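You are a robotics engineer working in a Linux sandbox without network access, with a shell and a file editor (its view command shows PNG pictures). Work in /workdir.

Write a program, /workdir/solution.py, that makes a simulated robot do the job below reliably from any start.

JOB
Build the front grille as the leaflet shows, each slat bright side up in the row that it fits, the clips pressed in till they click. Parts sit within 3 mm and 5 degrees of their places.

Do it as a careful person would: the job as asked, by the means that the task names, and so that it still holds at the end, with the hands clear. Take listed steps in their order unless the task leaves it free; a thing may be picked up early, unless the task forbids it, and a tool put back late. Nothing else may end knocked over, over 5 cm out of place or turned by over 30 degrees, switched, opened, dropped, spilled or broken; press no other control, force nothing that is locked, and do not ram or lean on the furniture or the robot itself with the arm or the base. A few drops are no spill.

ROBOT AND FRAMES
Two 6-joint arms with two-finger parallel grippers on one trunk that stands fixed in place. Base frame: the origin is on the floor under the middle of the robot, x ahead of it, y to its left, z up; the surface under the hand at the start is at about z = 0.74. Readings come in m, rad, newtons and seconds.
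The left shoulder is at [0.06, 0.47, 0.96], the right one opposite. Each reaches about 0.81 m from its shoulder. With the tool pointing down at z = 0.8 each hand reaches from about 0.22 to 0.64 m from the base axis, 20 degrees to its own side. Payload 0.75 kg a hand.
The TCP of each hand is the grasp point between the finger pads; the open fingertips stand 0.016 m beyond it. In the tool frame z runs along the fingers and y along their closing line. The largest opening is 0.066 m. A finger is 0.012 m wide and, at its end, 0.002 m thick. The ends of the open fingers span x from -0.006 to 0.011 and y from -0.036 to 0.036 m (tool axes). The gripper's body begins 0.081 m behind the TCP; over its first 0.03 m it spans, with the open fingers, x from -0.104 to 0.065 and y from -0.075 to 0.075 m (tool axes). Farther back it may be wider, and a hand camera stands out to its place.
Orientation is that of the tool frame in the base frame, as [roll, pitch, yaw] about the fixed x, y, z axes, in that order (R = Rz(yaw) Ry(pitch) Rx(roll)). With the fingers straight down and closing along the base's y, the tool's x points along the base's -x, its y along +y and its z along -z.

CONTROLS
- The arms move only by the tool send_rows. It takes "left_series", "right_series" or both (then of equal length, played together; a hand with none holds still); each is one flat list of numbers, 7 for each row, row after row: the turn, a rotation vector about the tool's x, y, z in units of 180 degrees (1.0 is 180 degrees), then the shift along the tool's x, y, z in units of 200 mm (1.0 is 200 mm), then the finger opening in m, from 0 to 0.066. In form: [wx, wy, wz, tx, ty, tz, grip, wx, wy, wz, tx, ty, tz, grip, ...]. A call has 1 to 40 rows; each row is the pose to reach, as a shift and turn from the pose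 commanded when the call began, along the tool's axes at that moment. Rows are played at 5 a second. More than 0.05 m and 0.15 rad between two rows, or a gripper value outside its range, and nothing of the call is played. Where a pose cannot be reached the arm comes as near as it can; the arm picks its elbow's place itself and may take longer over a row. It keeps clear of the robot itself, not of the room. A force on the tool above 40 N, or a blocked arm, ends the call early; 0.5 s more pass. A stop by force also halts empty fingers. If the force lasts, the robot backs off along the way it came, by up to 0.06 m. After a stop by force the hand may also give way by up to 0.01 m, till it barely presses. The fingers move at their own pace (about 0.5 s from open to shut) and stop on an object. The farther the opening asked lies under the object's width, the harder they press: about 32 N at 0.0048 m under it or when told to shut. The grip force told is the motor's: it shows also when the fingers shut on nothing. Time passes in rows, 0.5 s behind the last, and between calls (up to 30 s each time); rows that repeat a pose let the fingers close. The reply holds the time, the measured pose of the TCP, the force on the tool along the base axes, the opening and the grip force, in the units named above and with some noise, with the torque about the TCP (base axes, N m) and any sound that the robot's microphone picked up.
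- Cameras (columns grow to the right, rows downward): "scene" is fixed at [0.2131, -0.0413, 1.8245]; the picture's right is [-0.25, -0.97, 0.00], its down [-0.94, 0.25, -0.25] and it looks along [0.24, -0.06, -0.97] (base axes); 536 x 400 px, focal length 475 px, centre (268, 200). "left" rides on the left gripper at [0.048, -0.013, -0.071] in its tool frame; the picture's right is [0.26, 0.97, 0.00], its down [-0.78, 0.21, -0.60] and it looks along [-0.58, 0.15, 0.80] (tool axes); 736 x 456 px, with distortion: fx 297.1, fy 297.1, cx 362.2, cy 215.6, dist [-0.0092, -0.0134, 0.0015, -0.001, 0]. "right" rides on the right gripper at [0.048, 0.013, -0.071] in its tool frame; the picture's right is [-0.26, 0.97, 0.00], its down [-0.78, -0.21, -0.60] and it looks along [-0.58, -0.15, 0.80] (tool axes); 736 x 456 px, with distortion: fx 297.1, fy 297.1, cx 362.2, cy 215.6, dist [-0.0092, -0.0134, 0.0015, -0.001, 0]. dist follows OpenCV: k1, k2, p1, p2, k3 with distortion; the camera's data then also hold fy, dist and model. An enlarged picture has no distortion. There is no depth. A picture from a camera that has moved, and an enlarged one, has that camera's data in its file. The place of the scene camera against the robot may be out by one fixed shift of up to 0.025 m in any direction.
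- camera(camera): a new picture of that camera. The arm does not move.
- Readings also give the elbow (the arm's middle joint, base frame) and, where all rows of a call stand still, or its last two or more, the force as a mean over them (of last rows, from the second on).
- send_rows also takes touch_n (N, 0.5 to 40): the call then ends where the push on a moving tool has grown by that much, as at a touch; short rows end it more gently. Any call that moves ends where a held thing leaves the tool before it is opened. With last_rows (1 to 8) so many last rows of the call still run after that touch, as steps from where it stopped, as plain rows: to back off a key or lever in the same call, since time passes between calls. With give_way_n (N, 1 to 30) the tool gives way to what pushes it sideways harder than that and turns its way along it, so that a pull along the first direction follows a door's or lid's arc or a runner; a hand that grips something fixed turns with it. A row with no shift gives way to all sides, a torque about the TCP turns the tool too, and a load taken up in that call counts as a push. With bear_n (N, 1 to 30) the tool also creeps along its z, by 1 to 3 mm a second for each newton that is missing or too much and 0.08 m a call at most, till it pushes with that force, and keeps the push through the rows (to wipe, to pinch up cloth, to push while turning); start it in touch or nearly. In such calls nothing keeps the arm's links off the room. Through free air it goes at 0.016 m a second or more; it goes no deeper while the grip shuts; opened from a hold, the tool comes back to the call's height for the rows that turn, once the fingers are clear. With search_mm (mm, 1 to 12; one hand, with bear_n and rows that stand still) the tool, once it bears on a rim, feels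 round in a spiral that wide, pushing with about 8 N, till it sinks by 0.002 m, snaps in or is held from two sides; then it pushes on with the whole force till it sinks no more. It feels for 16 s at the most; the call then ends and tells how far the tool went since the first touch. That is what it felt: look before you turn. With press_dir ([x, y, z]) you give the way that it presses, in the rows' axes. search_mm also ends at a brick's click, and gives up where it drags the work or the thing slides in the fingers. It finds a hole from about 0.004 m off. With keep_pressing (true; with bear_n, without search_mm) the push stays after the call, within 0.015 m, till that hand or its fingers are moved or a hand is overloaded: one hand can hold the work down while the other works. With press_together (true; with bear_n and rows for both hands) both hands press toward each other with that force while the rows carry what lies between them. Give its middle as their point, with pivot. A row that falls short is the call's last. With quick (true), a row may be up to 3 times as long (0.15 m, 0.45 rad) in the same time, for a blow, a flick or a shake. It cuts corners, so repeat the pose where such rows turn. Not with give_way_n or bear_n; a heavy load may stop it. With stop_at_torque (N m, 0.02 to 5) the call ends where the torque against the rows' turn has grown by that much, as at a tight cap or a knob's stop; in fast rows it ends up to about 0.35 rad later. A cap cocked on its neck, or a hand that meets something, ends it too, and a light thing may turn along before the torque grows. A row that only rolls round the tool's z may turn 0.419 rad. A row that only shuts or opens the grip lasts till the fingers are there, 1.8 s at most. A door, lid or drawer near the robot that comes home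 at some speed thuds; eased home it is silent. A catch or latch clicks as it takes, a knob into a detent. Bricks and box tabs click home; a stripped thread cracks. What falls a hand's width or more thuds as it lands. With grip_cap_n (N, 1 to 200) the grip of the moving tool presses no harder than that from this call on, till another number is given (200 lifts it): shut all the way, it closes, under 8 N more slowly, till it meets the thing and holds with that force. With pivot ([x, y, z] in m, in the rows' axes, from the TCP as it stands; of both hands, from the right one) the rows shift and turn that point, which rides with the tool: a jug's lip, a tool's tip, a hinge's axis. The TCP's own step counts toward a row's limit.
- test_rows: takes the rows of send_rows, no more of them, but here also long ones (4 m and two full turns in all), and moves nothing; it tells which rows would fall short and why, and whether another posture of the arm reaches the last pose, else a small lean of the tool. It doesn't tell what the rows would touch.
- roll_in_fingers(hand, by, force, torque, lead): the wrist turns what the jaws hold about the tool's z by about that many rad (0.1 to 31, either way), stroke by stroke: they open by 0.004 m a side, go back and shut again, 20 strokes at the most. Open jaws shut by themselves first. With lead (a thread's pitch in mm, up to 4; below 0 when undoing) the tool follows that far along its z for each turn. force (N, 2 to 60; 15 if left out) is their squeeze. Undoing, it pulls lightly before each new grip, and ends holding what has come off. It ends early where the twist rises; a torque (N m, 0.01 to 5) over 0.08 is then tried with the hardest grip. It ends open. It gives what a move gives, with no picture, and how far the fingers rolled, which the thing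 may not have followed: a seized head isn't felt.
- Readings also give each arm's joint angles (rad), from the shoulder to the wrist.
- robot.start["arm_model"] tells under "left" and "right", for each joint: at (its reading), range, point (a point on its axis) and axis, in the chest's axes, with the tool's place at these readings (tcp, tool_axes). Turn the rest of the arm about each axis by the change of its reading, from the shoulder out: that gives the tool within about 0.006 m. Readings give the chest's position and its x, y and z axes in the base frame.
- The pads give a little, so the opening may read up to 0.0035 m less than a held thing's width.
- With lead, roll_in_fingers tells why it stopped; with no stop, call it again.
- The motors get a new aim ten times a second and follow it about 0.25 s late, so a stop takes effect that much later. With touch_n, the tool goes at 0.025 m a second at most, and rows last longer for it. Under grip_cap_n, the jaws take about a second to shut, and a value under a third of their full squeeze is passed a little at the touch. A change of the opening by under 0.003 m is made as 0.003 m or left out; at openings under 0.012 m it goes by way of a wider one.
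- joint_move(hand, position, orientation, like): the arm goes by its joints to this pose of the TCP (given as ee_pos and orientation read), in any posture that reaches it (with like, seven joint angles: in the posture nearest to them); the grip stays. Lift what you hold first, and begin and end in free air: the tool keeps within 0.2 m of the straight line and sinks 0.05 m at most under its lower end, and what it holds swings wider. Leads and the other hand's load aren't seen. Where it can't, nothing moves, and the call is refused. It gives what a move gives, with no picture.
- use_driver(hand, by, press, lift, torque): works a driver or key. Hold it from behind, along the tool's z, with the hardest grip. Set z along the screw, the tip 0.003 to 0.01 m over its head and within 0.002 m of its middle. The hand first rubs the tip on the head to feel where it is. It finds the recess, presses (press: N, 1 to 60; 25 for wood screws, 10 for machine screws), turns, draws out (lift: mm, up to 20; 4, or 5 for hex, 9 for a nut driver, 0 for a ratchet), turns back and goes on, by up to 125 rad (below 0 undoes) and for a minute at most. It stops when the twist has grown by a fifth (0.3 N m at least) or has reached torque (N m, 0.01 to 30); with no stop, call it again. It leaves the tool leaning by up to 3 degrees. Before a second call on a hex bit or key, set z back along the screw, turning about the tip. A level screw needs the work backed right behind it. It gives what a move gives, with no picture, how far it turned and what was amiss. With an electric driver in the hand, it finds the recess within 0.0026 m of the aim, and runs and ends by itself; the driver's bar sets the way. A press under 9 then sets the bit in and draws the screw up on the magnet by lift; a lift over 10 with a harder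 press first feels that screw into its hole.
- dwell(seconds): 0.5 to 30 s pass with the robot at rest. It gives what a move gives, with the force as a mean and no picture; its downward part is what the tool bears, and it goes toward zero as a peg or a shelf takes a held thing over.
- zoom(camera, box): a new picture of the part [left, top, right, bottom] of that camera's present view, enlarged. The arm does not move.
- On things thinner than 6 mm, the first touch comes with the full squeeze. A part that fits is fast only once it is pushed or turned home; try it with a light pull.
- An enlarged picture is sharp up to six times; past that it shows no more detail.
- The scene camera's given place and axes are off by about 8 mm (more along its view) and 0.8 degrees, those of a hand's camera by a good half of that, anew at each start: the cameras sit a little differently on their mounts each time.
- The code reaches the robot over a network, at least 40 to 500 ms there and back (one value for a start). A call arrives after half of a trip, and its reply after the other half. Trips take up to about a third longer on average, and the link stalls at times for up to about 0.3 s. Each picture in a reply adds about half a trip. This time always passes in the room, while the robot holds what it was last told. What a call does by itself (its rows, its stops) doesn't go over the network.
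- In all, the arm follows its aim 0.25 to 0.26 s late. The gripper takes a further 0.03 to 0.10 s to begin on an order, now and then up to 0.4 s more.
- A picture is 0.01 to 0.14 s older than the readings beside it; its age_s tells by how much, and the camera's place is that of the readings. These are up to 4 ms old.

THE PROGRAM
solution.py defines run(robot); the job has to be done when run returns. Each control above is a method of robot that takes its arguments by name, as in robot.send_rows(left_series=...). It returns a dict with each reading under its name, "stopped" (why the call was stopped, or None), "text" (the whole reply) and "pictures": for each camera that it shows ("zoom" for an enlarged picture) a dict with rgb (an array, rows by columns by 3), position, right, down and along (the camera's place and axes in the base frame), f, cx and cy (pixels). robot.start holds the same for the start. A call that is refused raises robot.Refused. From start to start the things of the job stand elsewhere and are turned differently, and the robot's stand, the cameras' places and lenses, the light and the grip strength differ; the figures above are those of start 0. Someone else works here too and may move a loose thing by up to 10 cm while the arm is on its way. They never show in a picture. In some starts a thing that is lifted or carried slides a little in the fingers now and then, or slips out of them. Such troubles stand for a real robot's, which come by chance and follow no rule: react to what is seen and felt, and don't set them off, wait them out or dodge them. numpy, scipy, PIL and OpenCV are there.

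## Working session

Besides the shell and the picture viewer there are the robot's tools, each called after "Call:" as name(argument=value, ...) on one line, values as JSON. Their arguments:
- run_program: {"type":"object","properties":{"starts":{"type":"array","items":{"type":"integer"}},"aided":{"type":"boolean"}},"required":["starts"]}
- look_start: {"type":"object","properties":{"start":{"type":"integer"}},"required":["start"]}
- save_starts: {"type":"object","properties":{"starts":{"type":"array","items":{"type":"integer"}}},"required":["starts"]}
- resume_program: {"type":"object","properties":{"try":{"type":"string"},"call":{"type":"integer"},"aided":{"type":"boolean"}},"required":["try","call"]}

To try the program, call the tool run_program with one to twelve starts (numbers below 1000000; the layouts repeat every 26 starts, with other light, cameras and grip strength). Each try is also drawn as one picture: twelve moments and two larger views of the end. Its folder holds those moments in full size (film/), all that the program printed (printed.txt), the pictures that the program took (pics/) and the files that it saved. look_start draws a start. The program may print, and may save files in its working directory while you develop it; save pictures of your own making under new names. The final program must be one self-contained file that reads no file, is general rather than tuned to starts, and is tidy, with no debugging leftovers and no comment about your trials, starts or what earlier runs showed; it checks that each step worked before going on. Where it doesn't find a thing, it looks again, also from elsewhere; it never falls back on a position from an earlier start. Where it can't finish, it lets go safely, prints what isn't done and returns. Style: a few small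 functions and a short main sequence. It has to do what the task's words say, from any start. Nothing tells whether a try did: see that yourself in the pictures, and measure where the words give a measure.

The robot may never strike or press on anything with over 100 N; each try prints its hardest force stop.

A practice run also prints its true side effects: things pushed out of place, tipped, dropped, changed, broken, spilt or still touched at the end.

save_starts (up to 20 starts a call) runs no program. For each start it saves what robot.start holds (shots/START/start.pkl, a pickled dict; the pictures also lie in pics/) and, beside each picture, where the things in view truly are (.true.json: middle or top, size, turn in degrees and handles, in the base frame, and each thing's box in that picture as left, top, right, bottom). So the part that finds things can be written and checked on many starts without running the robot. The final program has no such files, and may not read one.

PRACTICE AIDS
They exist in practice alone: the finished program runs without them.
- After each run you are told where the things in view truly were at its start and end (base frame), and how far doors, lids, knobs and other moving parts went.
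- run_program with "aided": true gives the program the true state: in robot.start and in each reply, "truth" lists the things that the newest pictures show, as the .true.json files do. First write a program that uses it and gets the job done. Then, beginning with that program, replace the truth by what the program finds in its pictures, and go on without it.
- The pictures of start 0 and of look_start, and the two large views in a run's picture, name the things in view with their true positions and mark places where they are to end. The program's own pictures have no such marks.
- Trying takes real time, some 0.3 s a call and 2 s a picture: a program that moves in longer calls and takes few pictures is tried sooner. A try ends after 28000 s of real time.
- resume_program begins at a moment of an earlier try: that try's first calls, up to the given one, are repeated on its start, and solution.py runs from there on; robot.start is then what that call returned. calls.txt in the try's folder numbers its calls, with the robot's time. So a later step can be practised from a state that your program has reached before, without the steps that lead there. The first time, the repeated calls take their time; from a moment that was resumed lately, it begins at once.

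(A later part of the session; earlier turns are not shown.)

```bash
cd /workdir && cat src/i_job.py
```

```text
# ---------------------------------------------------------------- the job

TRIES = 8
DECK = 0.024
TAPS = np.insert([[0, 0], [0, 0], *circle(0.0022, 5), *circle(0.004, 7)], 2, 0, axis=1)
GRILLE = Body([prism(FRAME_OUTLINE, 0, FRAME_HEIGHT), prism(SURROUND_OUTER, 0, 0.036)])
EASY, FAR = 8.5, 0.69
HEADS = [prism(circle(0.009) + hole, DECK, 0.051) for hole in HOLES]
ROWS = 0.054 - 0.027 * np.arange(5)
OPEN_GRILLE = Body([prism(FRAME_OUTLINE, 0, FLOOR)] + [prism(rail, 0, 0.036) for rail in RAILS]
                   + [box([-0.14, y - 0.005, 0], [0.14, y + 0.005, DECK - 0.002]) for y in ROWS])


def move_part(bench, part, T, things, targets, chance):
    """Takes the part at T to whichever target is the easiest; returns that target's index."""
    def puts(arms, held=None):
        return [put for target in targets for put in holds(arms, part, target, fixed + things[:1], [0.009], held=held)]

    fixed = bench.obstacles()
    takes = [take._replace(cost=2.5 * take.cost + chance()) for take in takes_of(bench.arms, part, T, fixed + things)]
    if not takes:
        raise Trouble("the part lies where no hand can take it")
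    ends = puts(bench.arms)
    take = (plan(bench, part, takes, ends) or sorted(takes, key=lambda take: take.cost))[0]
    arm = pick(bench, part, T, eased(part, T, take, fixed + things) if part.is_clip else take)
    taps = iter(TAPS)
    for _ in TAPS:
        if part.is_clip:
            inspect_clip(bench, arm)
        chain = plan(bench, part, [Hold(arm, arm.grasp, arm.tool(), None, 0)], ends + puts([arm], arm.grasp))
        if not chain:
            break
        if len(chain) > 2:
            arm = hand_over(bench, arm, chain[1])
            continue
        insert(bench, arm, pose(next(taps)) @ chain[1].tool)
        if not arm.load:
            return np.argmin([norm((target - chain[1].tool)[:3, 3]) for target in targets])
    raise Trouble("the part does not get into its place")


def slat_guesses(bench, length):
    for view in bench.sightings():
        score, surround = spot_surround(bench.scene)
        view = view.without(surround, SURROUND_SOLIDS, 6) if score > 0.45 else view
        yield from (T for T, _ in sorted(spot_slats(view), key=lambda slat: abs(slat[1] - length)))


def look_at_bar(bench, guess, again=True):
    """Views centred on the bar at the guess, and the poses of that bar and of those beside it."""
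    views = bench.look_across(guess, 0.25, SLAT_GAZES)
    if not views:
        return [], []
    bars = spot_slats(views[0].without(bench.frame, bench.grille, 1), guess[:2, 3] + [[-0.25], [0.25]])
    aside = [(abs(apply(inv(guess), T[:3, 3])[1]), T) for T, _ in bars]
    bar = next((T for distance, T in aside if distance < 0.015), guess)
    if again and norm((bar - guess)[:2, 3]) > 0.02:
        return look_at_bar(bench, bar, False)
    return views, [bar] + [T for distance, T in aside if distance < 0.06 and T is not bar]


def find_slat(bench, length):
    """The pose and length of the slat of this length, and the other slats near it."""
    for guess in slat_guesses(bench, length):
        views, bars = look_at_bar(bench, guess)
        slats = [measure_slat(views, T) or (raised(T, -0.004), 0.3) for T in bars]
        for T, found in slats:
            if found == length:
                return T, length, [(slat_part(other).body, S) for S, other in slats if norm((S - T)[:3, 3]) > 0.008]
    raise Trouble("the slat is nowhere to be seen")


def slat_seat(bench, row):
    return bench.frame @ pose([0, ROWS[row], 0.016])


def fit_slat(bench, chance, row):
    """Sets the slat into its row; one of another length that lies there is taken out instead."""
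    bench.survey()
    T, length, neighbours = bench.stray or find_slat(bench, SLAT_LENGTHS[row])
    floor = Body([prism(FRAME_OUTLINE, 0, 0.008)]), bench.frame
    seats = [slat_seat(bench, row)] if length == SLAT_LENGTHS[row] else []
    move_part(bench, slat_part(length), T, [floor] + neighbours, seats, chance)


def slat_sits(bench, row):
    """Whether the right slat lies in this row, bright side up and with both ends down."""
    views = bench.look_across(slat_seat(bench, row), 0.27, SLAT_GAZES)
    bench.measure_frame(views)
    seat, ends = slat_seat(bench, row), np.outer([-0.15, 0.15], X) + 0.007 * Z
    T, length = measure_slat(views, raised(seat, 0.012)) or (None, None)
    LOG('SEATED', length and mm(step_to(np.eye(4), inv(seat) @ T)))
    bench.stray = length and (T, length, [])
    return length == SLAT_LENGTHS[row] and norm(apply(T, ends) - apply(seat, ends), axis=1).max() < 0.006


def measure_surround(bench, guess, on_frame):
    """The surround's pose near the guess; None if it is not there."""
    def off_surround(view):
        return -view.light if on_frame else view.warmth

    def fit(shift):
        spread = [0.01, 0.01, 0.004, 0.02, 0.02, 0.05]
        return fit_outline(pose(shift) @ guess, views, surround_edges, off_surround, spread, (14, 6, 3, 3))

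    views = bench.look_across(guess, 0.27, WIDE_GAZES)
    for shifts in ([0 * Z], grid([-0.028] * 2, [0.03] * 2, 0, 0.014).reshape(-1, 3)) if views else ():
        T, share = max(map(fit, shifts), key=lambda option: option[1])
        LOG('surround', round(share, 2), mm(step_to(guess, T)))
        if share > 0.6:
            return T


def find_surround(bench):
    if bench.stray is not None:
        return bench.stray
    for view in bench.sightings():
        score, guess = spot_surround(view)
        T = measure_surround(bench, guess, False) if score > 0.3 else None
        if T is not None:
            return T
    raise Trouble("the surround is nowhere to be seen")


def fit_surround(bench, chance):
    bench.survey()
    T = find_surround(bench)
    deck = Body([prism(FRAME_OUTLINE, 0, DECK)]), bench.frame
    move_part(bench, surround_part(), T, [deck], [raised(bench.frame, DECK)], chance)


def surround_sits(bench):
    """Whether the surround lies flat on the deck; if so, the frame's place is taken from it."""
    T, bench.stray = measure_surround(bench, raised(bench.frame, DECK), True), None
    if T is None:
        T = measure_surround(bench, raised(bench.frame_hint(bench.overview())[0], DECK), True)
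    if T is None:
        return False
    heights = apply(T, prism(SURROUND_OUTER, 0, 0))[:, 2] - TABLE - DECK
    LOG('SEATED', mm(heights[:4]))
    if -0.007 < heights.min() and heights.max() < 0.0035:
        bench.frame = pose([*T[:2, 3], TABLE], yaw_of(T) * Z)
        bench.grille[1:] = [prism(SURROUND_OUTER, 0, 0.04), *HEADS]
        return True
    if heights.mean() > 0:
        bench.stray = T
    return False


def around_clip(bench, T, clips):
    fallen = GRILLE.distance(apply(inv(bench.frame), [T[:3, 3] * [1, 1, 0] + TABLE * Z])) < 0.001
    return [(OPEN_GRILLE if fallen else GRILLE, bench.frame)] + [(clip_part().body, S) for S in clips if S is not T]


def hardness(bench, T, clips, shift=0 * Z):
    """The cost of the easiest take of the clip at T, were it shifted along with the stand."""
    things = [(body, pose(shift * (name == "stand")) @ S) for name, (body, S) in bench.things.items()]
    takes = takes_of(bench.arms, clip_part(), pose(shift) @ T, things + around_clip(bench, T, clips))
    return min((take.cost for take in takes), default=40)


def clips_on_table(bench, view, visited, chance):
    """The clips at the view's dark spots, each with its hardness, till an easy one turns up."""
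    found = []
    for place, _ in sorted(spot_clips(view), key=lambda spot: 6 * (spot[0][0] < 0.33) + 4 * spot[1] + chance()):
        if any(norm(place - other) < 0.025 for other in visited):
            continue
        visited.append(place)
        views = bench.look_around(np.r_[place[:2], TABLE + 0.015])
        clips = views and measure_clips([view.without(bench.frame, bench.grille, 1) for view in views], place)
        if clips:
            bench.measure_stand(views)
        found += [(hardness(bench, T, clips), T) for T in clips if all(norm((T - S)[:3, 3]) > 0.008 for _, S in found)]
        LOG('hardness', [round(float(cost), 1) for cost, _ in found])
        if any(cost < EASY for cost, _ in found):
            break
    return found


def clips_on_grille(bench):
    """A clip that has fallen on the grille, if one is seen; it counts as an easy one."""
    def masked(views, T=bench.frame, solids=HEADS):
        return [view.without(T, solids, 3) for view in views]

    wide = masked([bench.scene] + bench.look_across(bench.frame, 0.27, WIDE_GAZES))
    for _ in range(3):
        score, place = max((spot_fallen_clip(view, bench.frame) for view in wide), key=lambda spot: spot[0])
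        LOG('blot', round(score, 2), mm(apply(inv(bench.frame), place)[:2]))
        near = pose(place, yaw_of(bench.frame) * Z)
        close = masked(bench.look_across(near, 0.19, GAP_GAZES)) if score > 0.5 else []
        T = measure_fallen_clip(close, place) if close else None
        if T is not None:
            return [(0, T)]
        wide = masked(wide, near, [box([-0.015] * 3, [0.015] * 3)])
    return []


def find_clips(bench, chance):
    """Some loose clips, the easiest first, and whether that one is easy."""
    visited = []
    for count, view in enumerate(bench.sightings()):
        found = clips_on_table(bench, view, visited, chance) or count == 0 and clips_on_grille(bench)
        if found:
            found.sort(key=lambda clip: clip[0] + chance() / 3)
            return [T for _, T in found], found[0][0] < EASY
    raise Trouble("no clip is to be seen")


def stand_hold(bench, shift):
    """The best hold on a post by which the stand can be slid that far; None if there is none."""
    part, (body, T) = stand_part(), bench.things["stand"]
    things = [thing for thing in bench.obstacles() if thing[0] is not body] + [(GRILLE, bench.frame)]
    starts, ends = (holds(bench.arms, part, S, things, [0.012]) for S in (T, pose(shift) @ T))
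    pairs = [(a.cost + b.cost, a) for a in starts for b in ends if a.arm is b.arm and a.grasp is b.grasp]
    return min(pairs, key=lambda pair: pair[0], default=(0, None))[1]


def helpful_shift(bench, clips):
    """The free shift of the stand that makes the clips on it easiest to take; None if none helps."""
    (stand, T), clip = bench.things["stand"], clip_part().body
    riders = [S for S in clips if gap(clip, S, stand, T) < 0.006]
    things = [thing for thing in bench.obstacles() if thing[0] is not stand] + [(GRILLE, bench.frame)]
    things += [(clip, S) for S in clips if gap(clip, S, stand, T) >= 0.006]
    options = [(sum(hardness(bench, S, []) for S in riders) - 2, None)]
    for shift in map(np.array, itertools.product((0, -0.03, -0.06), (-0.18, -0.1, 0.1, 0.18), [0])):
        way = [(stand, pose(share * shift) @ T) for share in (0.25, 0.5, 0.75, 1)]
        if riders and gaps(way, things).min() > 0.012:
            options.append((sum(hardness(bench, S, [], shift) for S in riders) + 10 * norm(shift), shift))
    options.sort(key=lambda option: option[0])
    LOG('shifts', *['%.1f %s' % (cost, shift if shift is None else mm(shift[:2])) for cost, shift in options[:4]], [round(float(o[0]) + 2, 1) for o in options if o[1] is None])
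    return next(shift for _, shift in options if shift is None or stand_hold(bench, shift))


def slide_stand(bench, shift):
    take = stand_hold(bench, shift)
    if take is None:
        raise Trouble("the stand is out of reach")
    drag(bench, stand_part(), bench.things["stand"][1], take, pose(shift) @ take.tool, FIRM)


def return_stand(bench, _):
    slide_stand(bench, -stand_offset(bench))


def stand_is_home(bench):
    return norm(stand_offset(bench)) < 0.02


def stand_offset(bench):
    """How far the stand is from where it stood before it was drawn near."""
    bench.survey()
    if "stand" not in bench.things:
        raise Trouble("the stand is not to be seen")
    bench.measure_stand(bench.look_around(bench.things["stand"][1][:3, 3] + 0.02 * Z, 2))
    return bench.things["stand"][1][:3, 3] - bench.stand_home


def inward(arm, T):
    """The level way from T to the arm's shoulder."""
    return (apply(arm.base, arm.shoulder) - T[:3, 3]) * [1, 1, 0]


def nearer(take, T, things):
    """The hand's pose with the clip at T drawn toward the shoulder by a free way; None if there is none."""
    arm, way, hand = take.arm, unit(inward(take.arm, T)), hand_body(take.opening)
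    needed = gaps([(hand, take.tool)], things).clip(0.002, 0.007) - 0.001
    for length, swerve in itertools.product((0.08, 0.05), (0, 20, -20, 40, -40)):
        step = length * np.r_[apply(turned(Z, swerve), way), 2.5 * np.cross(way, Z)]
        clips = [stepped(raised(T, 0.006), share * step) for share in (0.1, 0.3, 0.5, 0.75, 1)]
        tools = [S @ inv(T) @ take.tool for S in clips]
        bodies = [(clip_part().body, S) for S in clips] + [(hand, tool) for tool in tools]
        if all(arm.solve(tool, LEEWAY / 2) is not None for tool in tools) and (gaps(bodies, things) > needed).all():
            return tools[-1]


def draw_near(bench, T, things, chance):
    """Draws a clip at the end of the arms' reach nearer, lest it slip out of it; tells whether that was tried."""
    if min(norm(inward(arm, T)) for arm in bench.arms) > FAR:
        takes = sorted(takes_of(bench.arms, clip_part(), T, things), key=lambda take: take.cost + chance() / 3)
        for take in takes[:3]:
            take = eased(clip_part(), T, take, things)
            end = nearer(take, T, things)
            LOG('near', take.arm.side, mm(norm(inward(take.arm, T))), mm(apply(take.grasp.pose, TIP)), round(take.cost, 1), take.opening, end if end is None else mm(step_to(take.tool, end)[:3]))
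            if end is not None:
                drag(bench, clip_part(), T, take, end, GENTLE)
                return True
    return False


def clip_seat(bench, hole, height):
    return bench.frame @ pose([*hole, DECK + SURROUND_HEIGHT + height])


def fit_clip(bench, chance):
    """Sets a clip into one of the open holes, or first draws it or its stand near."""
    if not surround_sits(bench) and len(bench.holes) == len(HOLES):
        return fit_surround(bench, chance)
    bench.survey()
    clips, easy = find_clips(bench, chance)
    if not easy and "stand" in bench.things and bench.stand_home is None:
        shift = helpful_shift(bench, clips)
        if shift is not None:
            bench.stand_home = bench.things["stand"][1][:3, 3]
            return slide_stand(bench, shift)
    things, seats = around_clip(bench, clips[0], clips), [clip_seat(bench, hole, 0.004) for hole in bench.holes]
    if not draw_near(bench, clips[0], things + bench.obstacles(), chance):
        index = move_part(bench, clip_part(), clips[0], things, seats, chance)
        bench.holes.insert(0, bench.holes.pop(index))


def has_clip(bench, hole):
    """Whether a clip's dark head covers the hole."""
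    def light(view, points):
        return view.sample(view.light, view.project(apply(seat, np.insert(points, 2, 0, axis=1)))[None])

    seat, head, rail = clip_seat(bench, hole, 0.002), circle(0.0065), circle(0.004) - [0.028 * np.sign(hole[0]), 0]
    views = bench.look_across(seat, 0.2, [np.eye(4)])
    LOG('head', [round(float(np.percentile(light(view, head), 70) / np.median(light(view, rail))), 2) for view in views])
    return any(np.percentile(light(view, head), 70) < 0.7 * np.median(light(view, rail)) for view in views)


def clip_sits(bench):
    """Whether a clip stands in one of the open holes; if so, it is pressed till there is one more click."""
    for _ in range(4):
        surround_sits(bench)
        hole = next((hole for hole in bench.holes if has_clip(bench, hole)), None)
        if hole is None:
            return False
        if bench.clicks() == bench.earlier_clicks:
            press(bench, clip_seat(bench, hole, 0.0022))
        if bench.clicks() > bench.earlier_clicks:
            break
    else:
        print("Not done: a clip stands in its hole but has not clicked")
    bench.holes.remove(hole)
    return True


# ---------------------------------------------------------------- the main sequence

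def tried(bench, action, *arguments):
    """The action's result; None if it ran into trouble, was refused, or had too little in view for a fit."""
    try:
        return action(bench, *arguments)
    except (Trouble, bench.robot.Refused, ValueError, IndexError, cv2.error) as trouble:
        LOG('TROUBLE', trouble, '' if isinstance(trouble, Trouble) else 'Error ' + __import__('traceback').format_exc())
        print("Setback:", trouble)


def free_hand(bench, arm):
    """Raises the hand if it is low, and lays down what it still holds."""
    arm.rest()
    if arm.tool()[2, 3] < TABLE + 0.06:
        arm.slide(raised(arm.tool(), 0.05), 0.008)
    if arm.load and arm.width > SHUT:
        set_down(bench, arm)
    arm.load = None


def attempt(bench, work, check):
    """Repeats a step, with more and more chance in its plan, till it is seen to be done."""
    rng = np.random.default_rng(0)
    bench.earlier, bench.stray, bench.earlier_clicks = None, None, bench.clicks()
    for count in range(TRIES):
        LOG('=====', NAME(bench, work), count)
        if not any(arm.load for arm in bench.arms):
            tried(bench, work, partial(rng.uniform, 0, 3 * count))
        for arm in bench.arms:
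            tried(bench, free_hand, arm)
        if not any(arm.load for arm in bench.arms) and tried(bench, check):
            return True
    return False


def steps():
    """Each step's name, its work and its check, in the leaflet's order."""
    slats = [(f"slat {row + 1}", partial(fit_slat, row=row), partial(slat_sits, row=row)) for row in range(5)]
    clips = [(f"clip {count + 1}", fit_clip, clip_sits) for count in range(4)]
    return [*slats, ("the surround", fit_surround, surround_sits), *clips]


def run(robot):
    left = steps()
    for _ in range(3):
        bench = Bench(robot)
        if tried(bench, Bench.set_up):
            while left and attempt(bench, *left[0][1:]):
                left.pop(0)
            break
    for name, _, _ in left:
        print("Not done:", name)
    if bench.stand_home is not None and not attempt(bench, return_stand, stand_is_home):
        print("Not done: putting the clip stand back")
    tried(bench, Bench.park, *bench.arms)
```

Call:
run_program(starts=[1055,1056,1059,1060,1061,1062,1063,1064,1065,1066])

```text
start 1055: the program ran to its end; ended at 1882 s after 851 calls; force stops 0; side effects: none; picture: runs/068_start1055/film.png
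truly, at the start (base frame, m): grille frame middle [0.398, 0.036, 0.755], turned -96.0 degrees; shortest grille slat middle [0.504, 0.347, 0.76], turned -8.0 degrees; short grille slat middle [0.555, 0.499, 0.755], turned 7.0 degrees; medium grille slat middle [0.499, 0.307, 0.76], turned -8.0 degrees; long grille slat middle [0.51, 0.387, 0.76], turned -8.0 degrees; longest grille slat middle [0.515, 0.426, 0.76], turned -8.0 degrees; grille surround middle [0.492, -0.413, 0.747], turned -47.0 degrees; push clip middle [0.587, 0.217, 0.747], turned 15.0 degrees; push clip middle [0.589, 0.096, 0.766], turned -95.0 degrees; push clip middle [0.584, 0.041, 0.766], turned -95.0 degrees; push clip middle [0.558, -0.036, 0.749], turned 9.0 degrees; clip stand middle [0.587, 0.069, 0.757], turned -95.0 degrees; slat rest middle [0.51, 0.387, 0.746], turned -8.0 degrees
truly, at the end (base frame, m): grille frame middle [0.4, 0.034, 0.755], turned -96.0 degrees; shortest grille slat middle [0.347, 0.04, 0.756], turned -96.0 degrees; short grille slat middle [0.373, 0.037, 0.756], turned -96.0 degrees; medium grille slat middle [0.4, 0.034, 0.756], turned -96.0 degrees; long grille slat middle [0.427, 0.031, 0.756], turned -96.0 degrees; longest grille slat middle [0.454, 0.027, 0.756], turned -96.0 degrees; grille surround middle [0.401, 0.033, 0.772], turned -96.0 degrees; push clip middle [0.328, 0.156, 0.771], turned 77.0 degrees; push clip middle [0.304, -0.071, 0.771], turned -144.0 degrees; push clip middle [0.501, 0.175, 0.771], turned -86.0 degrees; push clip middle [0.469, -0.126, 0.771], turned -155.0 degrees
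Setback: the part is no longer where it was seen

start 1056: the program ran to its end; ended at 2299 s after 1058 calls; force stops 0; side effects: none; picture: runs/068_start1056/film.png
truly, at the start (base frame, m): grille frame middle [0.448, -0.169, 0.755], turned -92.0 degrees; shortest grille slat middle [0.437, 0.116, 0.76], turned -2.0 degrees; short grille slat middle [0.481, 0.297, 0.748], turned 7.0 degrees; medium grille slat middle [0.436, 0.076, 0.76], turned -2.0 degrees; long grille slat middle [0.439, 0.156, 0.76], turned -2.0 degrees; longest grille slat middle [0.44, 0.196, 0.76], turned -2.0 degrees; grille surround middle [0.498, -0.497, 0.747], turned 178.0 degrees; push clip middle [0.609, -0.032, 0.747], turned -141.0 degrees; push clip middle [0.633, -0.188, 0.752], turned -177.0 degrees; push clip middle [0.616, -0.265, 0.766], turned -103.0 degrees; push clip middle [0.604, -0.319, 0.766], turned -103.0 degrees; clip stand middle [0.623, -0.238, 0.757], turned -103.0 degrees; slat rest middle [0.439, 0.156, 0.746], turned -2.0 degrees
truly, at the end (base frame, m): grille frame middle [0.446, -0.17, 0.755], turned -92.0 degrees; shortest grille slat middle [0.393, -0.167, 0.756], turned 88.0 degrees; short grille slat middle [0.419, -0.169, 0.756], turned 88.0 degrees; medium grille slat middle [0.447, -0.169, 0.756], turned -92.0 degrees; long grille slat middle [0.473, -0.17, 0.756], turned -92.0 degrees; longest grille slat middle [0.5, -0.172, 0.756], turned 88.0 degrees; grille surround middle [0.446, -0.17, 0.772], turned -92.0 degrees; push clip middle [0.357, -0.281, 0.771], turned 45.0 degrees; push clip middle [0.537, -0.021, 0.771], turned -77.0 degrees; push clip middle [0.525, -0.325, 0.771], turned -105.0 degrees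; push clip middle [0.365, -0.052, 0.771], turned -89.0 degrees
Setback: the clip is askew in the fingers

start 1059: the program ran to its end; ended at 2442 s after 1048 calls; force stops 0; side effects: none; picture: runs/068_start1059/film.png
truly, at the start (base frame, m): grille frame middle [0.395, -0.036, 0.755], turned -88.0 degrees; shortest grille slat middle [0.416, 0.271, 0.76], turned -4.0 degrees; short grille slat middle [0.425, 0.391, 0.76], turned -4.0 degrees; medium grille slat middle [0.413, 0.231, 0.76], turned -4.0 degrees; long grille slat middle [0.419, 0.311, 0.76], turned -4.0 degrees; longest grille slat middle [0.422, 0.351, 0.76], turned -4.0 degrees; grille surround middle [0.454, -0.472, 0.747], turned -135.0 degrees; push clip middle [0.579, 0.095, 0.752], turned 100.0 degrees; push clip middle [0.609, -0.02, 0.766], turned -69.0 degrees; push clip middle [0.629, -0.071, 0.766], turned -69.0 degrees; slat rest middle [0.419, 0.311, 0.746], turned -4.0 degrees; clip stand middle [0.599, 0.006, 0.757], turned -69.0 degrees
truly, at the end (base frame, m): grille frame middle [0.395, -0.04, 0.755], turned -87.0 degrees; shortest grille slat middle [0.341, -0.042, 0.756], turned -87.0 degrees; short grille slat middle [0.368, -0.041, 0.756], turned -87.0 degrees; medium grille slat middle [0.395, -0.039, 0.756], turned -87.0 degrees; long grille slat middle [0.422, -0.039, 0.756], turned 93.0 degrees; longest grille slat middle [0.449, -0.037, 0.756], turned 93.0 degrees; grille surround middle [0.395, -0.04, 0.772], turned -87.0 degrees; push clip middle [0.473, 0.116, 0.771], turned 134.0 degrees; push clip middle [0.305, 0.07, 0.771], turned 146.0 degrees; push clip middle [0.315, -0.158, 0.771], turned 130.0 degrees; push clip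 middle [0.487, -0.187, 0.771], turned -51.0 degrees
Setback: the stand came up with the clip

start 1060: the program ran to its end; ended at 2708 s after 1135 calls; force stops 1, the hardest at 40 N; side effects: none; picture: runs/068_start1060/film.png
truly, at the start (base frame, m): grille frame middle [0.416, -0.095, 0.755], turned -88.0 degrees; shortest grille slat middle [0.444, 0.192, 0.76], turned -12.0 degrees; short grille slat middle [0.537, 0.348, 0.748], turned 15.0 degrees; medium grille slat middle [0.436, 0.152, 0.76], turned -12.0 degrees; long grille slat middle [0.452, 0.231, 0.76], turned -12.0 degrees; longest grille slat middle [0.46, 0.27, 0.76], turned -12.0 degrees; grille surround middle [0.545, -0.483, 0.747], turned 156.0 degrees; push clip middle [0.602, 0.044, 0.747], turned 148.0 degrees; push clip middle [0.646, -0.113, 0.752], turned 76.0 degrees; push clip middle [0.616, -0.201, 0.752], turned 48.0 degrees; push clip middle [0.619, -0.253, 0.766], turned -103.0 degrees; slat rest middle [0.452, 0.231, 0.746], turned -12.0 degrees; clip stand middle [0.638, -0.172, 0.757], turned -103.0 degrees
truly, at the end (base frame, m): grille frame middle [0.419, -0.098, 0.755], turned -87.0 degrees; shortest grille slat middle [0.365, -0.101, 0.756], turned -88.0 degrees; short grille slat middle [0.392, -0.099, 0.756], turned -88.0 degrees; medium grille slat middle [0.418, -0.097, 0.756], turned -87.0 degrees; long grille slat middle [0.446, -0.096, 0.756], turned -87.0 degrees; longest grille slat middle [0.472, -0.096, 0.756], turned 93.0 degrees; grille surround middle [0.419, -0.098, 0.772], turned -88.0 degrees; push clip middle [0.339, -0.216, 0.771], turned -75.0 degrees; push clip middle [0.497, 0.057, 0.771], turned 19.0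 degrees; push clip middle [0.51, -0.246, 0.771], turned -157.0 degrees; push clip middle [0.329, 0.012, 0.771], turned -55.0 degrees
Setback: the fingers did not get hold of the part
Setback: the part slipped out of the fingers
Setback: the clip is askew in the fingers

start 1061: the program ran to its end; ended at 2105 s after 980 calls; force stops 0; side effects: none; picture: runs/068_start1061/film.png
truly, at the start (base frame, m): grille frame middle [0.377, -0.139, 0.755], turned -83.0 degrees; shortest grille slat middle [0.454, 0.148, 0.76], turned -3.0 degrees; short grille slat middle [0.432, 0.315, 0.748], turned 178.0 degrees; medium grille slat middle [0.452, 0.108, 0.76], turned -3.0 degrees; long grille slat middle [0.456, 0.188, 0.76], turned -3.0 degrees; longest grille slat middle [0.459, 0.228, 0.76], turned -3.0 degrees; grille surround middle [0.521, -0.567, 0.747], turned 92.0 degrees; push clip middle [0.643, -0.081, 0.747], turned -138.0 degrees; push clip middle [0.565, -0.1, 0.752], turned 2.0 degrees; push clip middle [0.57, -0.178, 0.766], turned -90.0 degrees; push clip middle [0.656, -0.18, 0.747], turned 66.0 degrees; clip stand middle [0.57, -0.15, 0.757], turned -90.0 degrees; slat rest middle [0.456, 0.188, 0.746], turned -3.0 degrees; leaflet middle [0.818, -0.285, 0.873], turned -96.0 degrees
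truly, at the end (base frame, m): grille frame middle [0.376, -0.141, 0.755], turned -83.0 degrees; shortest grille slat middle [0.323, -0.147, 0.756], turned -83.0 degrees; short grille slat middle [0.349, -0.144, 0.756], turned -83.0 degrees; medium grille slat middle [0.376, -0.141, 0.756], turned -83.0 degrees; long grille slat middle [0.404, -0.138, 0.756], turned -83.0 degrees; longest grille slat middle [0.43, -0.134, 0.756], turned -83.0 degrees; grille surround middle [0.376, -0.141, 0.772], turned -83.0 degrees; push clip middle [0.278, -0.038, 0.771], turned -19.0 degrees; push clip middle [0.306, -0.265, 0.771], turned -57.0 degrees; push clip middle [0.479, -0.282, 0.771], turned -97.0 degrees; push clip middle [0.442, 0.02, 0.771], turned -138.0 degrees
Setback: the fingers did not get hold of the part
Setback: the other hand did not get hold of the part

start 1062: the program ran to its end; ended at 1814 s after 751 calls; force stops 0; side effects: none; picture: runs/068_start1062/film.png
truly, at the start (base frame, m): grille frame middle [0.394, 0.003, 0.755], turned -80.0 degrees; shortest grille slat middle [0.459, 0.306, 0.76], turned -5.0 degrees; short grille slat middle [0.472, 0.478, 0.748], turned -177.0 degrees; medium grille slat middle [0.455, 0.266, 0.76], turned -5.0 degrees; long grille slat middle [0.462, 0.346, 0.76], turned -5.0 degrees; longest grille slat middle [0.465, 0.385, 0.76], turned -5.0 degrees; grille surround middle [0.435, -0.425, 0.747], turned 27.0 degrees; push clip middle [0.565, 0.085, 0.747], turned 14.0 degrees; push clip middle [0.603, -0.051, 0.766], turned -98.0 degrees; push clip middle [0.595, -0.106, 0.766], turned -98.0 degrees; push clip middle [0.604, -0.178, 0.749], turned -92.0 degrees; slat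 rest middle [0.462, 0.346, 0.746], turned -5.0 degrees; clip stand middle [0.599, -0.079, 0.757], turned -98.0 degrees
truly, at the end (base frame, m): grille frame middle [0.394, 0.003, 0.755], turned -80.0 degrees; shortest grille slat middle [0.341, -0.006, 0.756], turned -80.0 degrees; short grille slat middle [0.368, -0.002, 0.756], turned 100.0 degrees; medium grille slat middle [0.394, 0.003, 0.756], turned -80.0 degrees; long grille slat middle [0.421, 0.008, 0.756], turned -80.0 degrees; longest grille slat middle [0.447, 0.011, 0.756], turned -80.0 degrees; grille surround middle [0.394, 0.003, 0.772], turned -80.0 degrees; push clip middle [0.33, -0.125, 0.771], turned 139.0 degrees; push clip middle [0.452, 0.167, 0.771], turned -129.0 degrees

start 1063: the program ran to its end; ended at 1858 s after 838 calls; force stops 0; side effects: none; picture: runs/068_start1063/film.png
truly, at the start (base frame, m): grille frame middle [0.399, -0.071, 0.755], turned -94.0 degrees; shortest grille slat middle [0.505, 0.248, 0.76], turned 21.0 degrees; short grille slat middle [0.518, 0.434, 0.748], turned -180.0 degrees; medium grille slat middle [0.519, 0.211, 0.76], turned 21.0 degrees; long grille slat middle [0.553, 0.308, 0.76], turned -158.0 degrees; longest grille slat middle [0.476, 0.323, 0.76], turned 21.0 degrees; grille surround middle [0.538, -0.495, 0.747], turned 15.0 degrees; push clip middle [0.521, 0.115, 0.747], turned -62.0 degrees; push clip middle [0.576, -0.013, 0.749], turned 9.0 degrees; push clip middle [0.63, -0.12, 0.749], turned -135.0 degrees; push clip middle [0.621, -0.192, 0.747], turned -122.0 degrees; slat rest middle [0.491, 0.285, 0.746], turned 21.0 degrees; clip stand middle [0.599, -0.018, 0.757], turned -70.0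 degrees
truly, at the end (base frame, m): grille frame middle [0.402, -0.075, 0.755], turned -94.0 degrees; shortest grille slat middle [0.348, -0.07, 0.756], turned -94.0 degrees; short grille slat middle [0.375, -0.072, 0.756], turned -94.0 degrees; medium grille slat middle [0.402, -0.075, 0.756], turned -94.0 degrees; long grille slat middle [0.429, -0.076, 0.756], turned 86.0 degrees; longest grille slat middle [0.456, -0.077, 0.756], turned 86.0 degrees; grille surround middle [0.402, -0.074, 0.772], turned -94.0 degrees; push clip middle [0.325, 0.045, 0.771], turned 19.0 degrees; push clip middle [0.477, -0.231, 0.771], turned -129.0 degrees; push clip middle [0.497, 0.071, 0.771], turned -111.0 degrees; push clip middle [0.31, -0.183, 0.771], turned 46.0 degrees
Setback: the clip is askew in the fingers

start 1064: the program ran to its end; ended at 2379 s after 1062 calls; force stops 0; side effects: none; picture: runs/068_start1064/film.png
truly, at the start (base frame, m): grille frame middle [0.393, -0.079, 0.755], turned -90.0 degrees; shortest grille slat middle [0.424, 0.223, 0.76], turned -8.0 degrees; short grille slat middle [0.442, 0.341, 0.76], turned -8.0 degrees; medium grille slat middle [0.418, 0.183, 0.76], turned -8.0 degrees; long grille slat middle [0.43, 0.262, 0.76], turned -8.0 degrees; longest grille slat middle [0.469, 0.285, 0.76], turned 173.0 degrees; grille surround middle [0.616, -0.415, 0.747], turned 172.0 degrees; push clip middle [0.551, 0.111, 0.766], turned -79.0 degrees; push clip middle [0.55, 0.038, 0.752], turned -9.0 degrees; push clip middle [0.58, -0.139, 0.747], turned -70.0 degrees; slat rest middle [0.43, 0.262, 0.746], turned -8.0 degrees; clip stand middle [0.567, 0.03, 0.757], turned -79.0 degrees
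truly, at the end (base frame, m): grille frame middle [0.397, -0.081, 0.755], turned -90.0 degrees; shortest grille slat middle [0.343, -0.081, 0.756], turned -90.0 degrees; short grille slat middle [0.369, -0.08, 0.756], turned 90.0 degrees; medium grille slat middle [0.397, -0.08, 0.756], turned 91.0 degrees; long grille slat middle [0.423, -0.08, 0.756], turned 90.0 degrees; longest grille slat middle [0.45, -0.08, 0.756], turned -90.0 degrees; grille surround middle [0.397, -0.08, 0.772], turned -90.0 degrees; push clip middle [0.311, 0.033, 0.771], turned -107.0 degrees; push clip middle [0.481, 0.072, 0.771], turned 157.0 degrees

start 1065: the program ran to its end; ended at 2130 s after 984 calls; force stops 0; side effects: none; picture: runs/068_start1065/film.png
truly, at the start (base frame, m): grille frame middle [0.415, 0.0, 0.755], turned -95.0 degrees; shortest grille slat middle [0.451, 0.328, 0.76], turned -7.0 degrees; short grille slat middle [0.465, 0.447, 0.76], turned -7.0 degrees; medium grille slat middle [0.446, 0.288, 0.76], turned -7.0 degrees; long grille slat middle [0.456, 0.367, 0.76], turned -7.0 degrees; longest grille slat middle [0.46, 0.407, 0.76], turned -7.0 degrees; grille surround middle [0.541, -0.427, 0.747], turned 168.0 degrees; push clip middle [0.543, 0.104, 0.747], turned -71.0 degrees; push clip middle [0.584, 0.035, 0.752], turned 20.0 degrees; push clip middle [0.58, -0.063, 0.766], turned -85.0 degrees; push clip middle [0.599, -0.195, 0.747], turned 76.0 degrees; slat rest middle [0.456, 0.367, 0.746], turned -7.0 degrees; clip stand middle [0.578, -0.035, 0.757], turned -85.0 degrees
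truly, at the end (base frame, m): grille frame middle [0.418, -0.003, 0.755], turned -95.0 degrees; shortest grille slat middle [0.364, 0.002, 0.756], turned -95.0 degrees; short grille slat middle [0.391, 0.0, 0.756], turned -95.0 degrees; medium grille slat middle [0.418, -0.003, 0.756], turned -95.0 degrees; long grille slat middle [0.445, -0.005, 0.756], turned -95.0 degrees; longest grille slat middle [0.472, -0.007, 0.756], turned 85.0 degrees; grille surround middle [0.418, -0.003, 0.772], turned -95.0 degrees; push clip middle [0.515, 0.141, 0.771], turned 1.0 degrees; push clip middle [0.491, -0.161, 0.771], turned 170.0 degrees; push clip middle [0.324, -0.11, 0.771], turned -59.0 degrees; push clip middle [0.342, 0.118, 0.771], turned -101.0 degrees
Setback: the fingers did not get hold of the part

start 1066: the program ran to its end; ended at 1668 s after 802 calls; force stops 0; side effects: none; picture: runs/068_start1066/film.png
truly, at the start (base frame, m): grille frame middle [0.389, -0.15, 0.755], turned 94.0 degrees; shortest grille slat middle [0.495, 0.14, 0.76], turned 6.0 degrees; short grille slat middle [0.482, 0.259, 0.76], turned 6.0 degrees; medium grille slat middle [0.5, 0.1, 0.76], turned 6.0 degrees; long grille slat middle [0.491, 0.18, 0.76], turned 6.0 degrees; longest grille slat middle [0.486, 0.22, 0.76], turned 6.0 degrees; grille surround middle [0.455, -0.505, 0.747], turned -176.0 degrees; push clip middle [0.567, 0.02, 0.747], turned -119.0 degrees; push clip middle [0.57, -0.123, 0.766], turned -90.0 degrees; push clip middle [0.57, -0.195, 0.752], turned 171.0 degrees; push clip middle [0.646, -0.171, 0.747], turned -7.0 degrees; clip stand middle [0.57, -0.15, 0.757], turned -90.0 degrees; slat rest middle [0.491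, 0.18, 0.746], turned 6.0 degrees
truly, at the end (base frame, m): grille frame middle [0.389, -0.152, 0.755], turned 94.0 degrees; shortest grille slat middle [0.443, -0.147, 0.756], turned -86.0 degrees; short grille slat middle [0.416, -0.15, 0.756], turned 94.0 degrees; medium grille slat middle [0.39, -0.152, 0.756], turned -86.0 degrees; long grille slat middle [0.363, -0.154, 0.756], turned -86.0 degrees; longest grille slat middle [0.335, -0.155, 0.756], turned -86.0 degrees; grille surround middle [0.389, -0.151, 0.772], turned 94.0 degrees; push clip middle [0.294, -0.006, 0.771], turned -151.0 degrees; push clip middle [0.315, -0.309, 0.771], turned -82.0 degrees; push clip middle [0.466, -0.032, 0.771], turned -86.0 degrees; push clip middle [0.482, -0.26, 0.771], turned -130.0 degrees
```

```bash
cd /workdir && python3 dev/sm.py 068 2>&1 | cut -c1-260 | head -80; for s in 1055 1056 1059 1060 1061 1062 1063 1064 1065 1066; do echo $s $(grep -c snap runs/068_start$s/log.txt) $(grep -c thud runs/068_start$s/log.txt); done; cat dev/lg.sh
```

```text
1055 15 | s1@88 p2/0 p1/0 | s2@159 p1/0 p0/0 | s2'@208 p4/0 T(the part is no longer where it was se) | s2''@224 p5/0 p1/0 | s3@277 p0/0 p0/0 | s4@338 p0/0 p0/0 | s5@387 p0/0 p0/0 | S@442 p1/0 p1/0 | c1@487 p9/0 p1/0 click | c2@577 p11/0 p1/0 click | c3@663 p23
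    Setback: the part is no longer where it was seen
1056 16 | s1@89 p19/1 p18/1 p7/0 | s2@152 p19/1 p17/1 p7/0 | s3@214 p19/1 p17/1 p18/2 p8/1 p1/0 | s4@303 p20/1 p18/1 p8/0 | s5@370 p19/1 p17/1 p8/0 | S@432 p0/0 p0/0 | c1@476 p5/0 p0/0 click | c2@559 p6/0 p0/0 click | c3@654 SHIFT(8.9 None 11.1 [ -30.) p37/1 T
) | c4'@923 p23/2 p16/2 p9/1 p1/0 click
    Setback: the clip is askew in the fingers
1059 19 | s1@90 p6/0 p4/0 | s2@156 p4/0 p3/0 | s3@221 p3/0 p2/0 | s4@271 p2/0 p4/0 | s5@330 p2/0 p2/0 | S@380 p0/0 p0/0 | c1@424 p14/0 T(the stand came up with the clip) | c1'@494 p15/0 p1/0 click | c2@603 p14/0 p1/0 click | c3@690 p16/0 p1/0 click | c4@785 p3
    Setback: the stand came up with the clip
1060 20 | s1@89 p19/1 p17/1 p18/2 p8/1 p1/0 | s2@184 p11/0 p8/0 | s3@235 p9/0 p3/0 | s4@286 p7/0 p4/0 | s5@342 p6/0 p3/0 | S@393 p0/0 p0/0 | c1@442 p6/0 p0/0 click | c2@533 p16/0 p4/0 click | c3@615 | c3'@680 p16/1 p10/1 p0/0 click | c4@786 SHIFT(13.5 None 13.
    Setback: the fingers did not get hold of the part
Setback: the part slipped out of the fingers
Setback: the clip is askew in the fingers
1061 21 | s1@89 p13/0 p7/0 | s2@142 p12/0 p15/1 p3/0 | s3@205 p10/0 p3/0 | s3'@261 p3/0 p3/0 | s4@304 p10/0 T(the fingers did not get hold of the p) | s4'@336 p20/0 p22/2 p14/1 p4/0 | s5@413 p9/0 p4/0 | S@464 p0/0 p0/0 | c1@508 p6/0 p0/0 click | c2@589 p21/0 p
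    Setback: the fingers did not get hold of the part
Setback: the other hand did not get hold of the part
1062 22 | s1@88 p3/0 p6/0 | s2@140 p2/0 p1/0 | s3@191 p2/0 p2/0 | s4@242 p1/0 p1/0 | s5@293 p1/0 p0/0 | S@343 p1/0 p1/0 | c1@387 p10/0 p1/0 click | c2@477 p13/0 p1/0 click | c3@567 p21/1 p8/1 p0/0 click | c4@666 p10/0 p4/0 click
    
1063 23 | s1@89 p11/0 p7/0 | s2@146 p9/0 p4/0 | s3@202 p6/0 p6/0 | s4@253 p5/0 p3/0 | s5@304 p4/0 p2/0 | S@355 p1/0 p1/0 | c1@404 p19/0 p4/0 click | c2@486 p8/0 p1/0 click | c3@568 p29/1 p8/1 p0/0 click | c4@668 p20/1 p13/1 T(the clip is askew in the fingers) 
    Setback: the clip is askew in the fingers
1064 24 | s1@89 p16/0 p3/0 | s2@190 p7/0 p4/0 | s3@246 p6/0 p3/0 | s4@297 p5/0 p8/0 | s5@348 p3/0 p3/0 | S@399 p1/0 p0/0 | c1@443 p6/0 p0/0 click | c2@531 p21/1 p13/1 p1/0 click | c3@637 p32/1 p12/1 p6/0 p6/0 click | c4@755 SHIFT(7.6 [ 0. -100.] 7.) | c4'@852 
    
1065 25 | s1@89 p6/0 p4/0 | s2@136 p3/0 p2/0 | s3@186 p2/0 p1/0 | s4@236 p1/0 p1/0 | s5@285 p0/0 p2/0 | S@335 p0/0 p0/0 | c1@390 p11/0 p1/0 click | c2@477 p7/0 p1/0 click | c3@577 SHIFT(14.5 [ 0. -180.] 1) | c3'@655 p16/0 p4/0 click | c4@756 p26/2 T(the finger
    Setback: the fingers did not get hold of the part
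1066 0 | s1@89 p10/0 p7/0 | s2@152 p12/0 p15/1 p7/0 | s3@215 p14/0 p6/0 | s4@266 p19/1 p18/1 p7/0 | s5@334 p19/1 p17/1 p8/0 | S@396 p0/0 p0/0 | c1@440 p8/0 p0/0 click | c2@520 p9/0 p3/0 click | c3@602 p21/1 p8/1 p0/0 click | c4@701 p24/1 p9/1 p1/0 click
    
1055 0 0
1056 0 0
1059 0 0
1060 0 0
1061 0 0
1062 0 0
1063 0 0
1064 0 0
1065 0 0
1066 0 0
#!/bin/bash
# lg.sh run start [pattern of lines to drop] [from call] [to call]
grep -v '^ \|^$' /workdir/runs/$(printf %03d $1)_start$2/log.txt | awk -v a=${4:-0} -v b=${5:-99999} '$1>=a && $1<=b' | grep -Ev " (${3:-zzz})" | tr -s ' ' | sed 's/\[ /[/g; s/ \]/]/g' | cut -c1-230
```

View /workdir/runs/068_start1062/film.png

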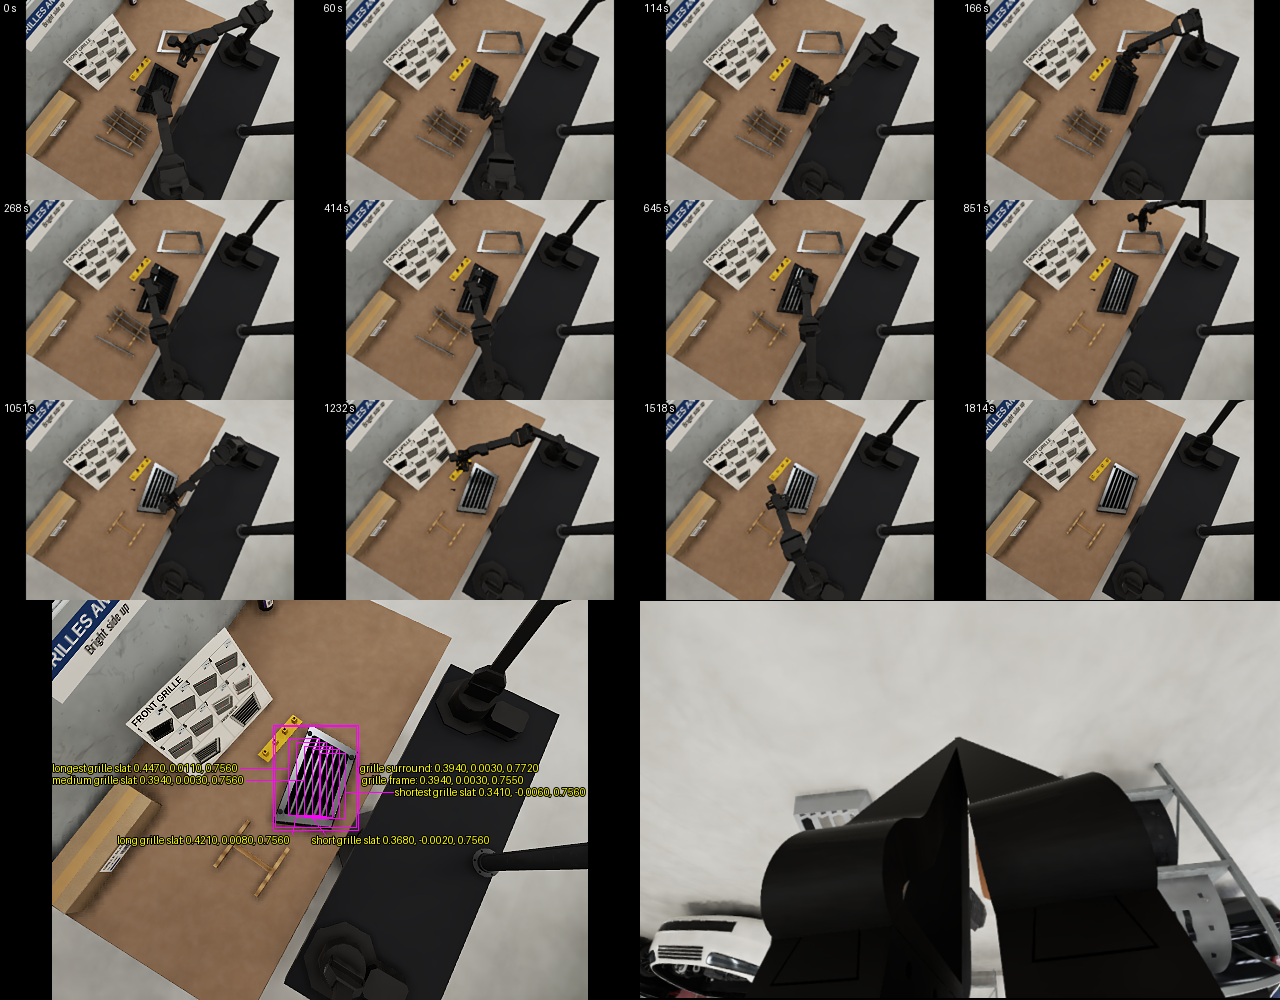

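```bash
cd /workdir && for s in 1055 1056 1059 1060 1061 1062 1063 1064 1065 1066; do echo $s $(grep -ci "snap" runs/068_start$s/calls.txt) $(grep -c "click" runs/068_start$s/log.txt); done; python3 dev/sm.py 068 1060 1061 1064 | cut -c1-1200; grep -n -i "force\|stopped" runs/068_start1060/log.txt | head; head -5 runs/068_start1060/calls.txt | cut -c1-250
```

```text
1055 0 0
1056 0 0
1059 0 0
1060 0 0
1061 0 0
1062 0 0
1063 0 0
1064 0 0
1065 0 0
1066 0 0
1060 20 | s1@89 p19/1 p17/1 p18/2 p8/1 p1/0 | s2@184 p11/0 p8/0 | s3@235 p9/0 p3/0 | s4@286 p7/0 p4/0 | s5@342 p6/0 p3/0 | S@393 p0/0 p0/0 | c1@442 p6/0 p0/0 click | c2@533 p16/0 p4/0 click | c3@615 | c3'@680 p16/1 p10/1 p0/0 click | c4@786 SHIFT(13.5 None 13.6 [ -60) p49/1 T(the fingers did not get hold of the p) | c4'@843 SHIFT(11.1 [ -60. -180.] 1) | c4''@896 p31/1 STOP(the force on the tool passed its) T(the part slipped out of the fingers) | c4'''@949 p25/1 T(the clip is askew in the fingers) | c4''''@999 p12/0 p4/0 click | S@1095
    Setback: the fingers did not get hold of the part
Setback: the part slipped out of the fingers
Setback: the clip is askew in the fingers
1061 21 | s1@89 p13/0 p7/0 | s2@142 p12/0 p15/1 p3/0 | s3@205 p10/0 p3/0 | s3'@261 p3/0 p3/0 | s4@304 p10/0 T(the fingers did not get hold of the p) | s4'@336 p20/0 p22/2 p14/1 p4/0 | s5@413 p9/0 p4/0 | S@464 p0/0 p0/0 | c1@508 p6/0 p0/0 click | c2@589 p21/0 p4/0 click | c3@667 | c3'@717 p16/1 p12/1 T(the other hand did not get hold of th) | c3''@799 p12/0 p1/0 click | c4@893 p9/0 p2/0 click
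    Setback: the fingers did not get hold of the part
Setback: the other hand did not get hold of the part
1064 24 | s1@89 p16/0 p3/0 | s2@190 p7/0 p4/0 | s3@246 p6/0 p3/0 | s4@297 p5/0 p8/0 | s5@348 p3/0 p3/0 | S@399 p1/0 p0/0 | c1@443 p6/0 p0/0 click | c2@531 p21/1 p13/1 p1/0 click | c3@637 p32/1 p12/1 p6/0 p6/0 click | c4@755 SHIFT(7.6 [ 0. -100.] 7.) | c4'@852 p44/2 p20/2 p8/1 p0/0 click | S@1023
    
294:934 STOP send_rows stopped in row 2 (right hand): the force on the tool passed its limit at 40 N (the readings are from after the stop); the commanded pose is now the measured one
1 3.6 s joint_move
2 7.0 s joint_move
3 7.3 s zoom
4 7.7 s zoom
5 8.1 s zoom
```

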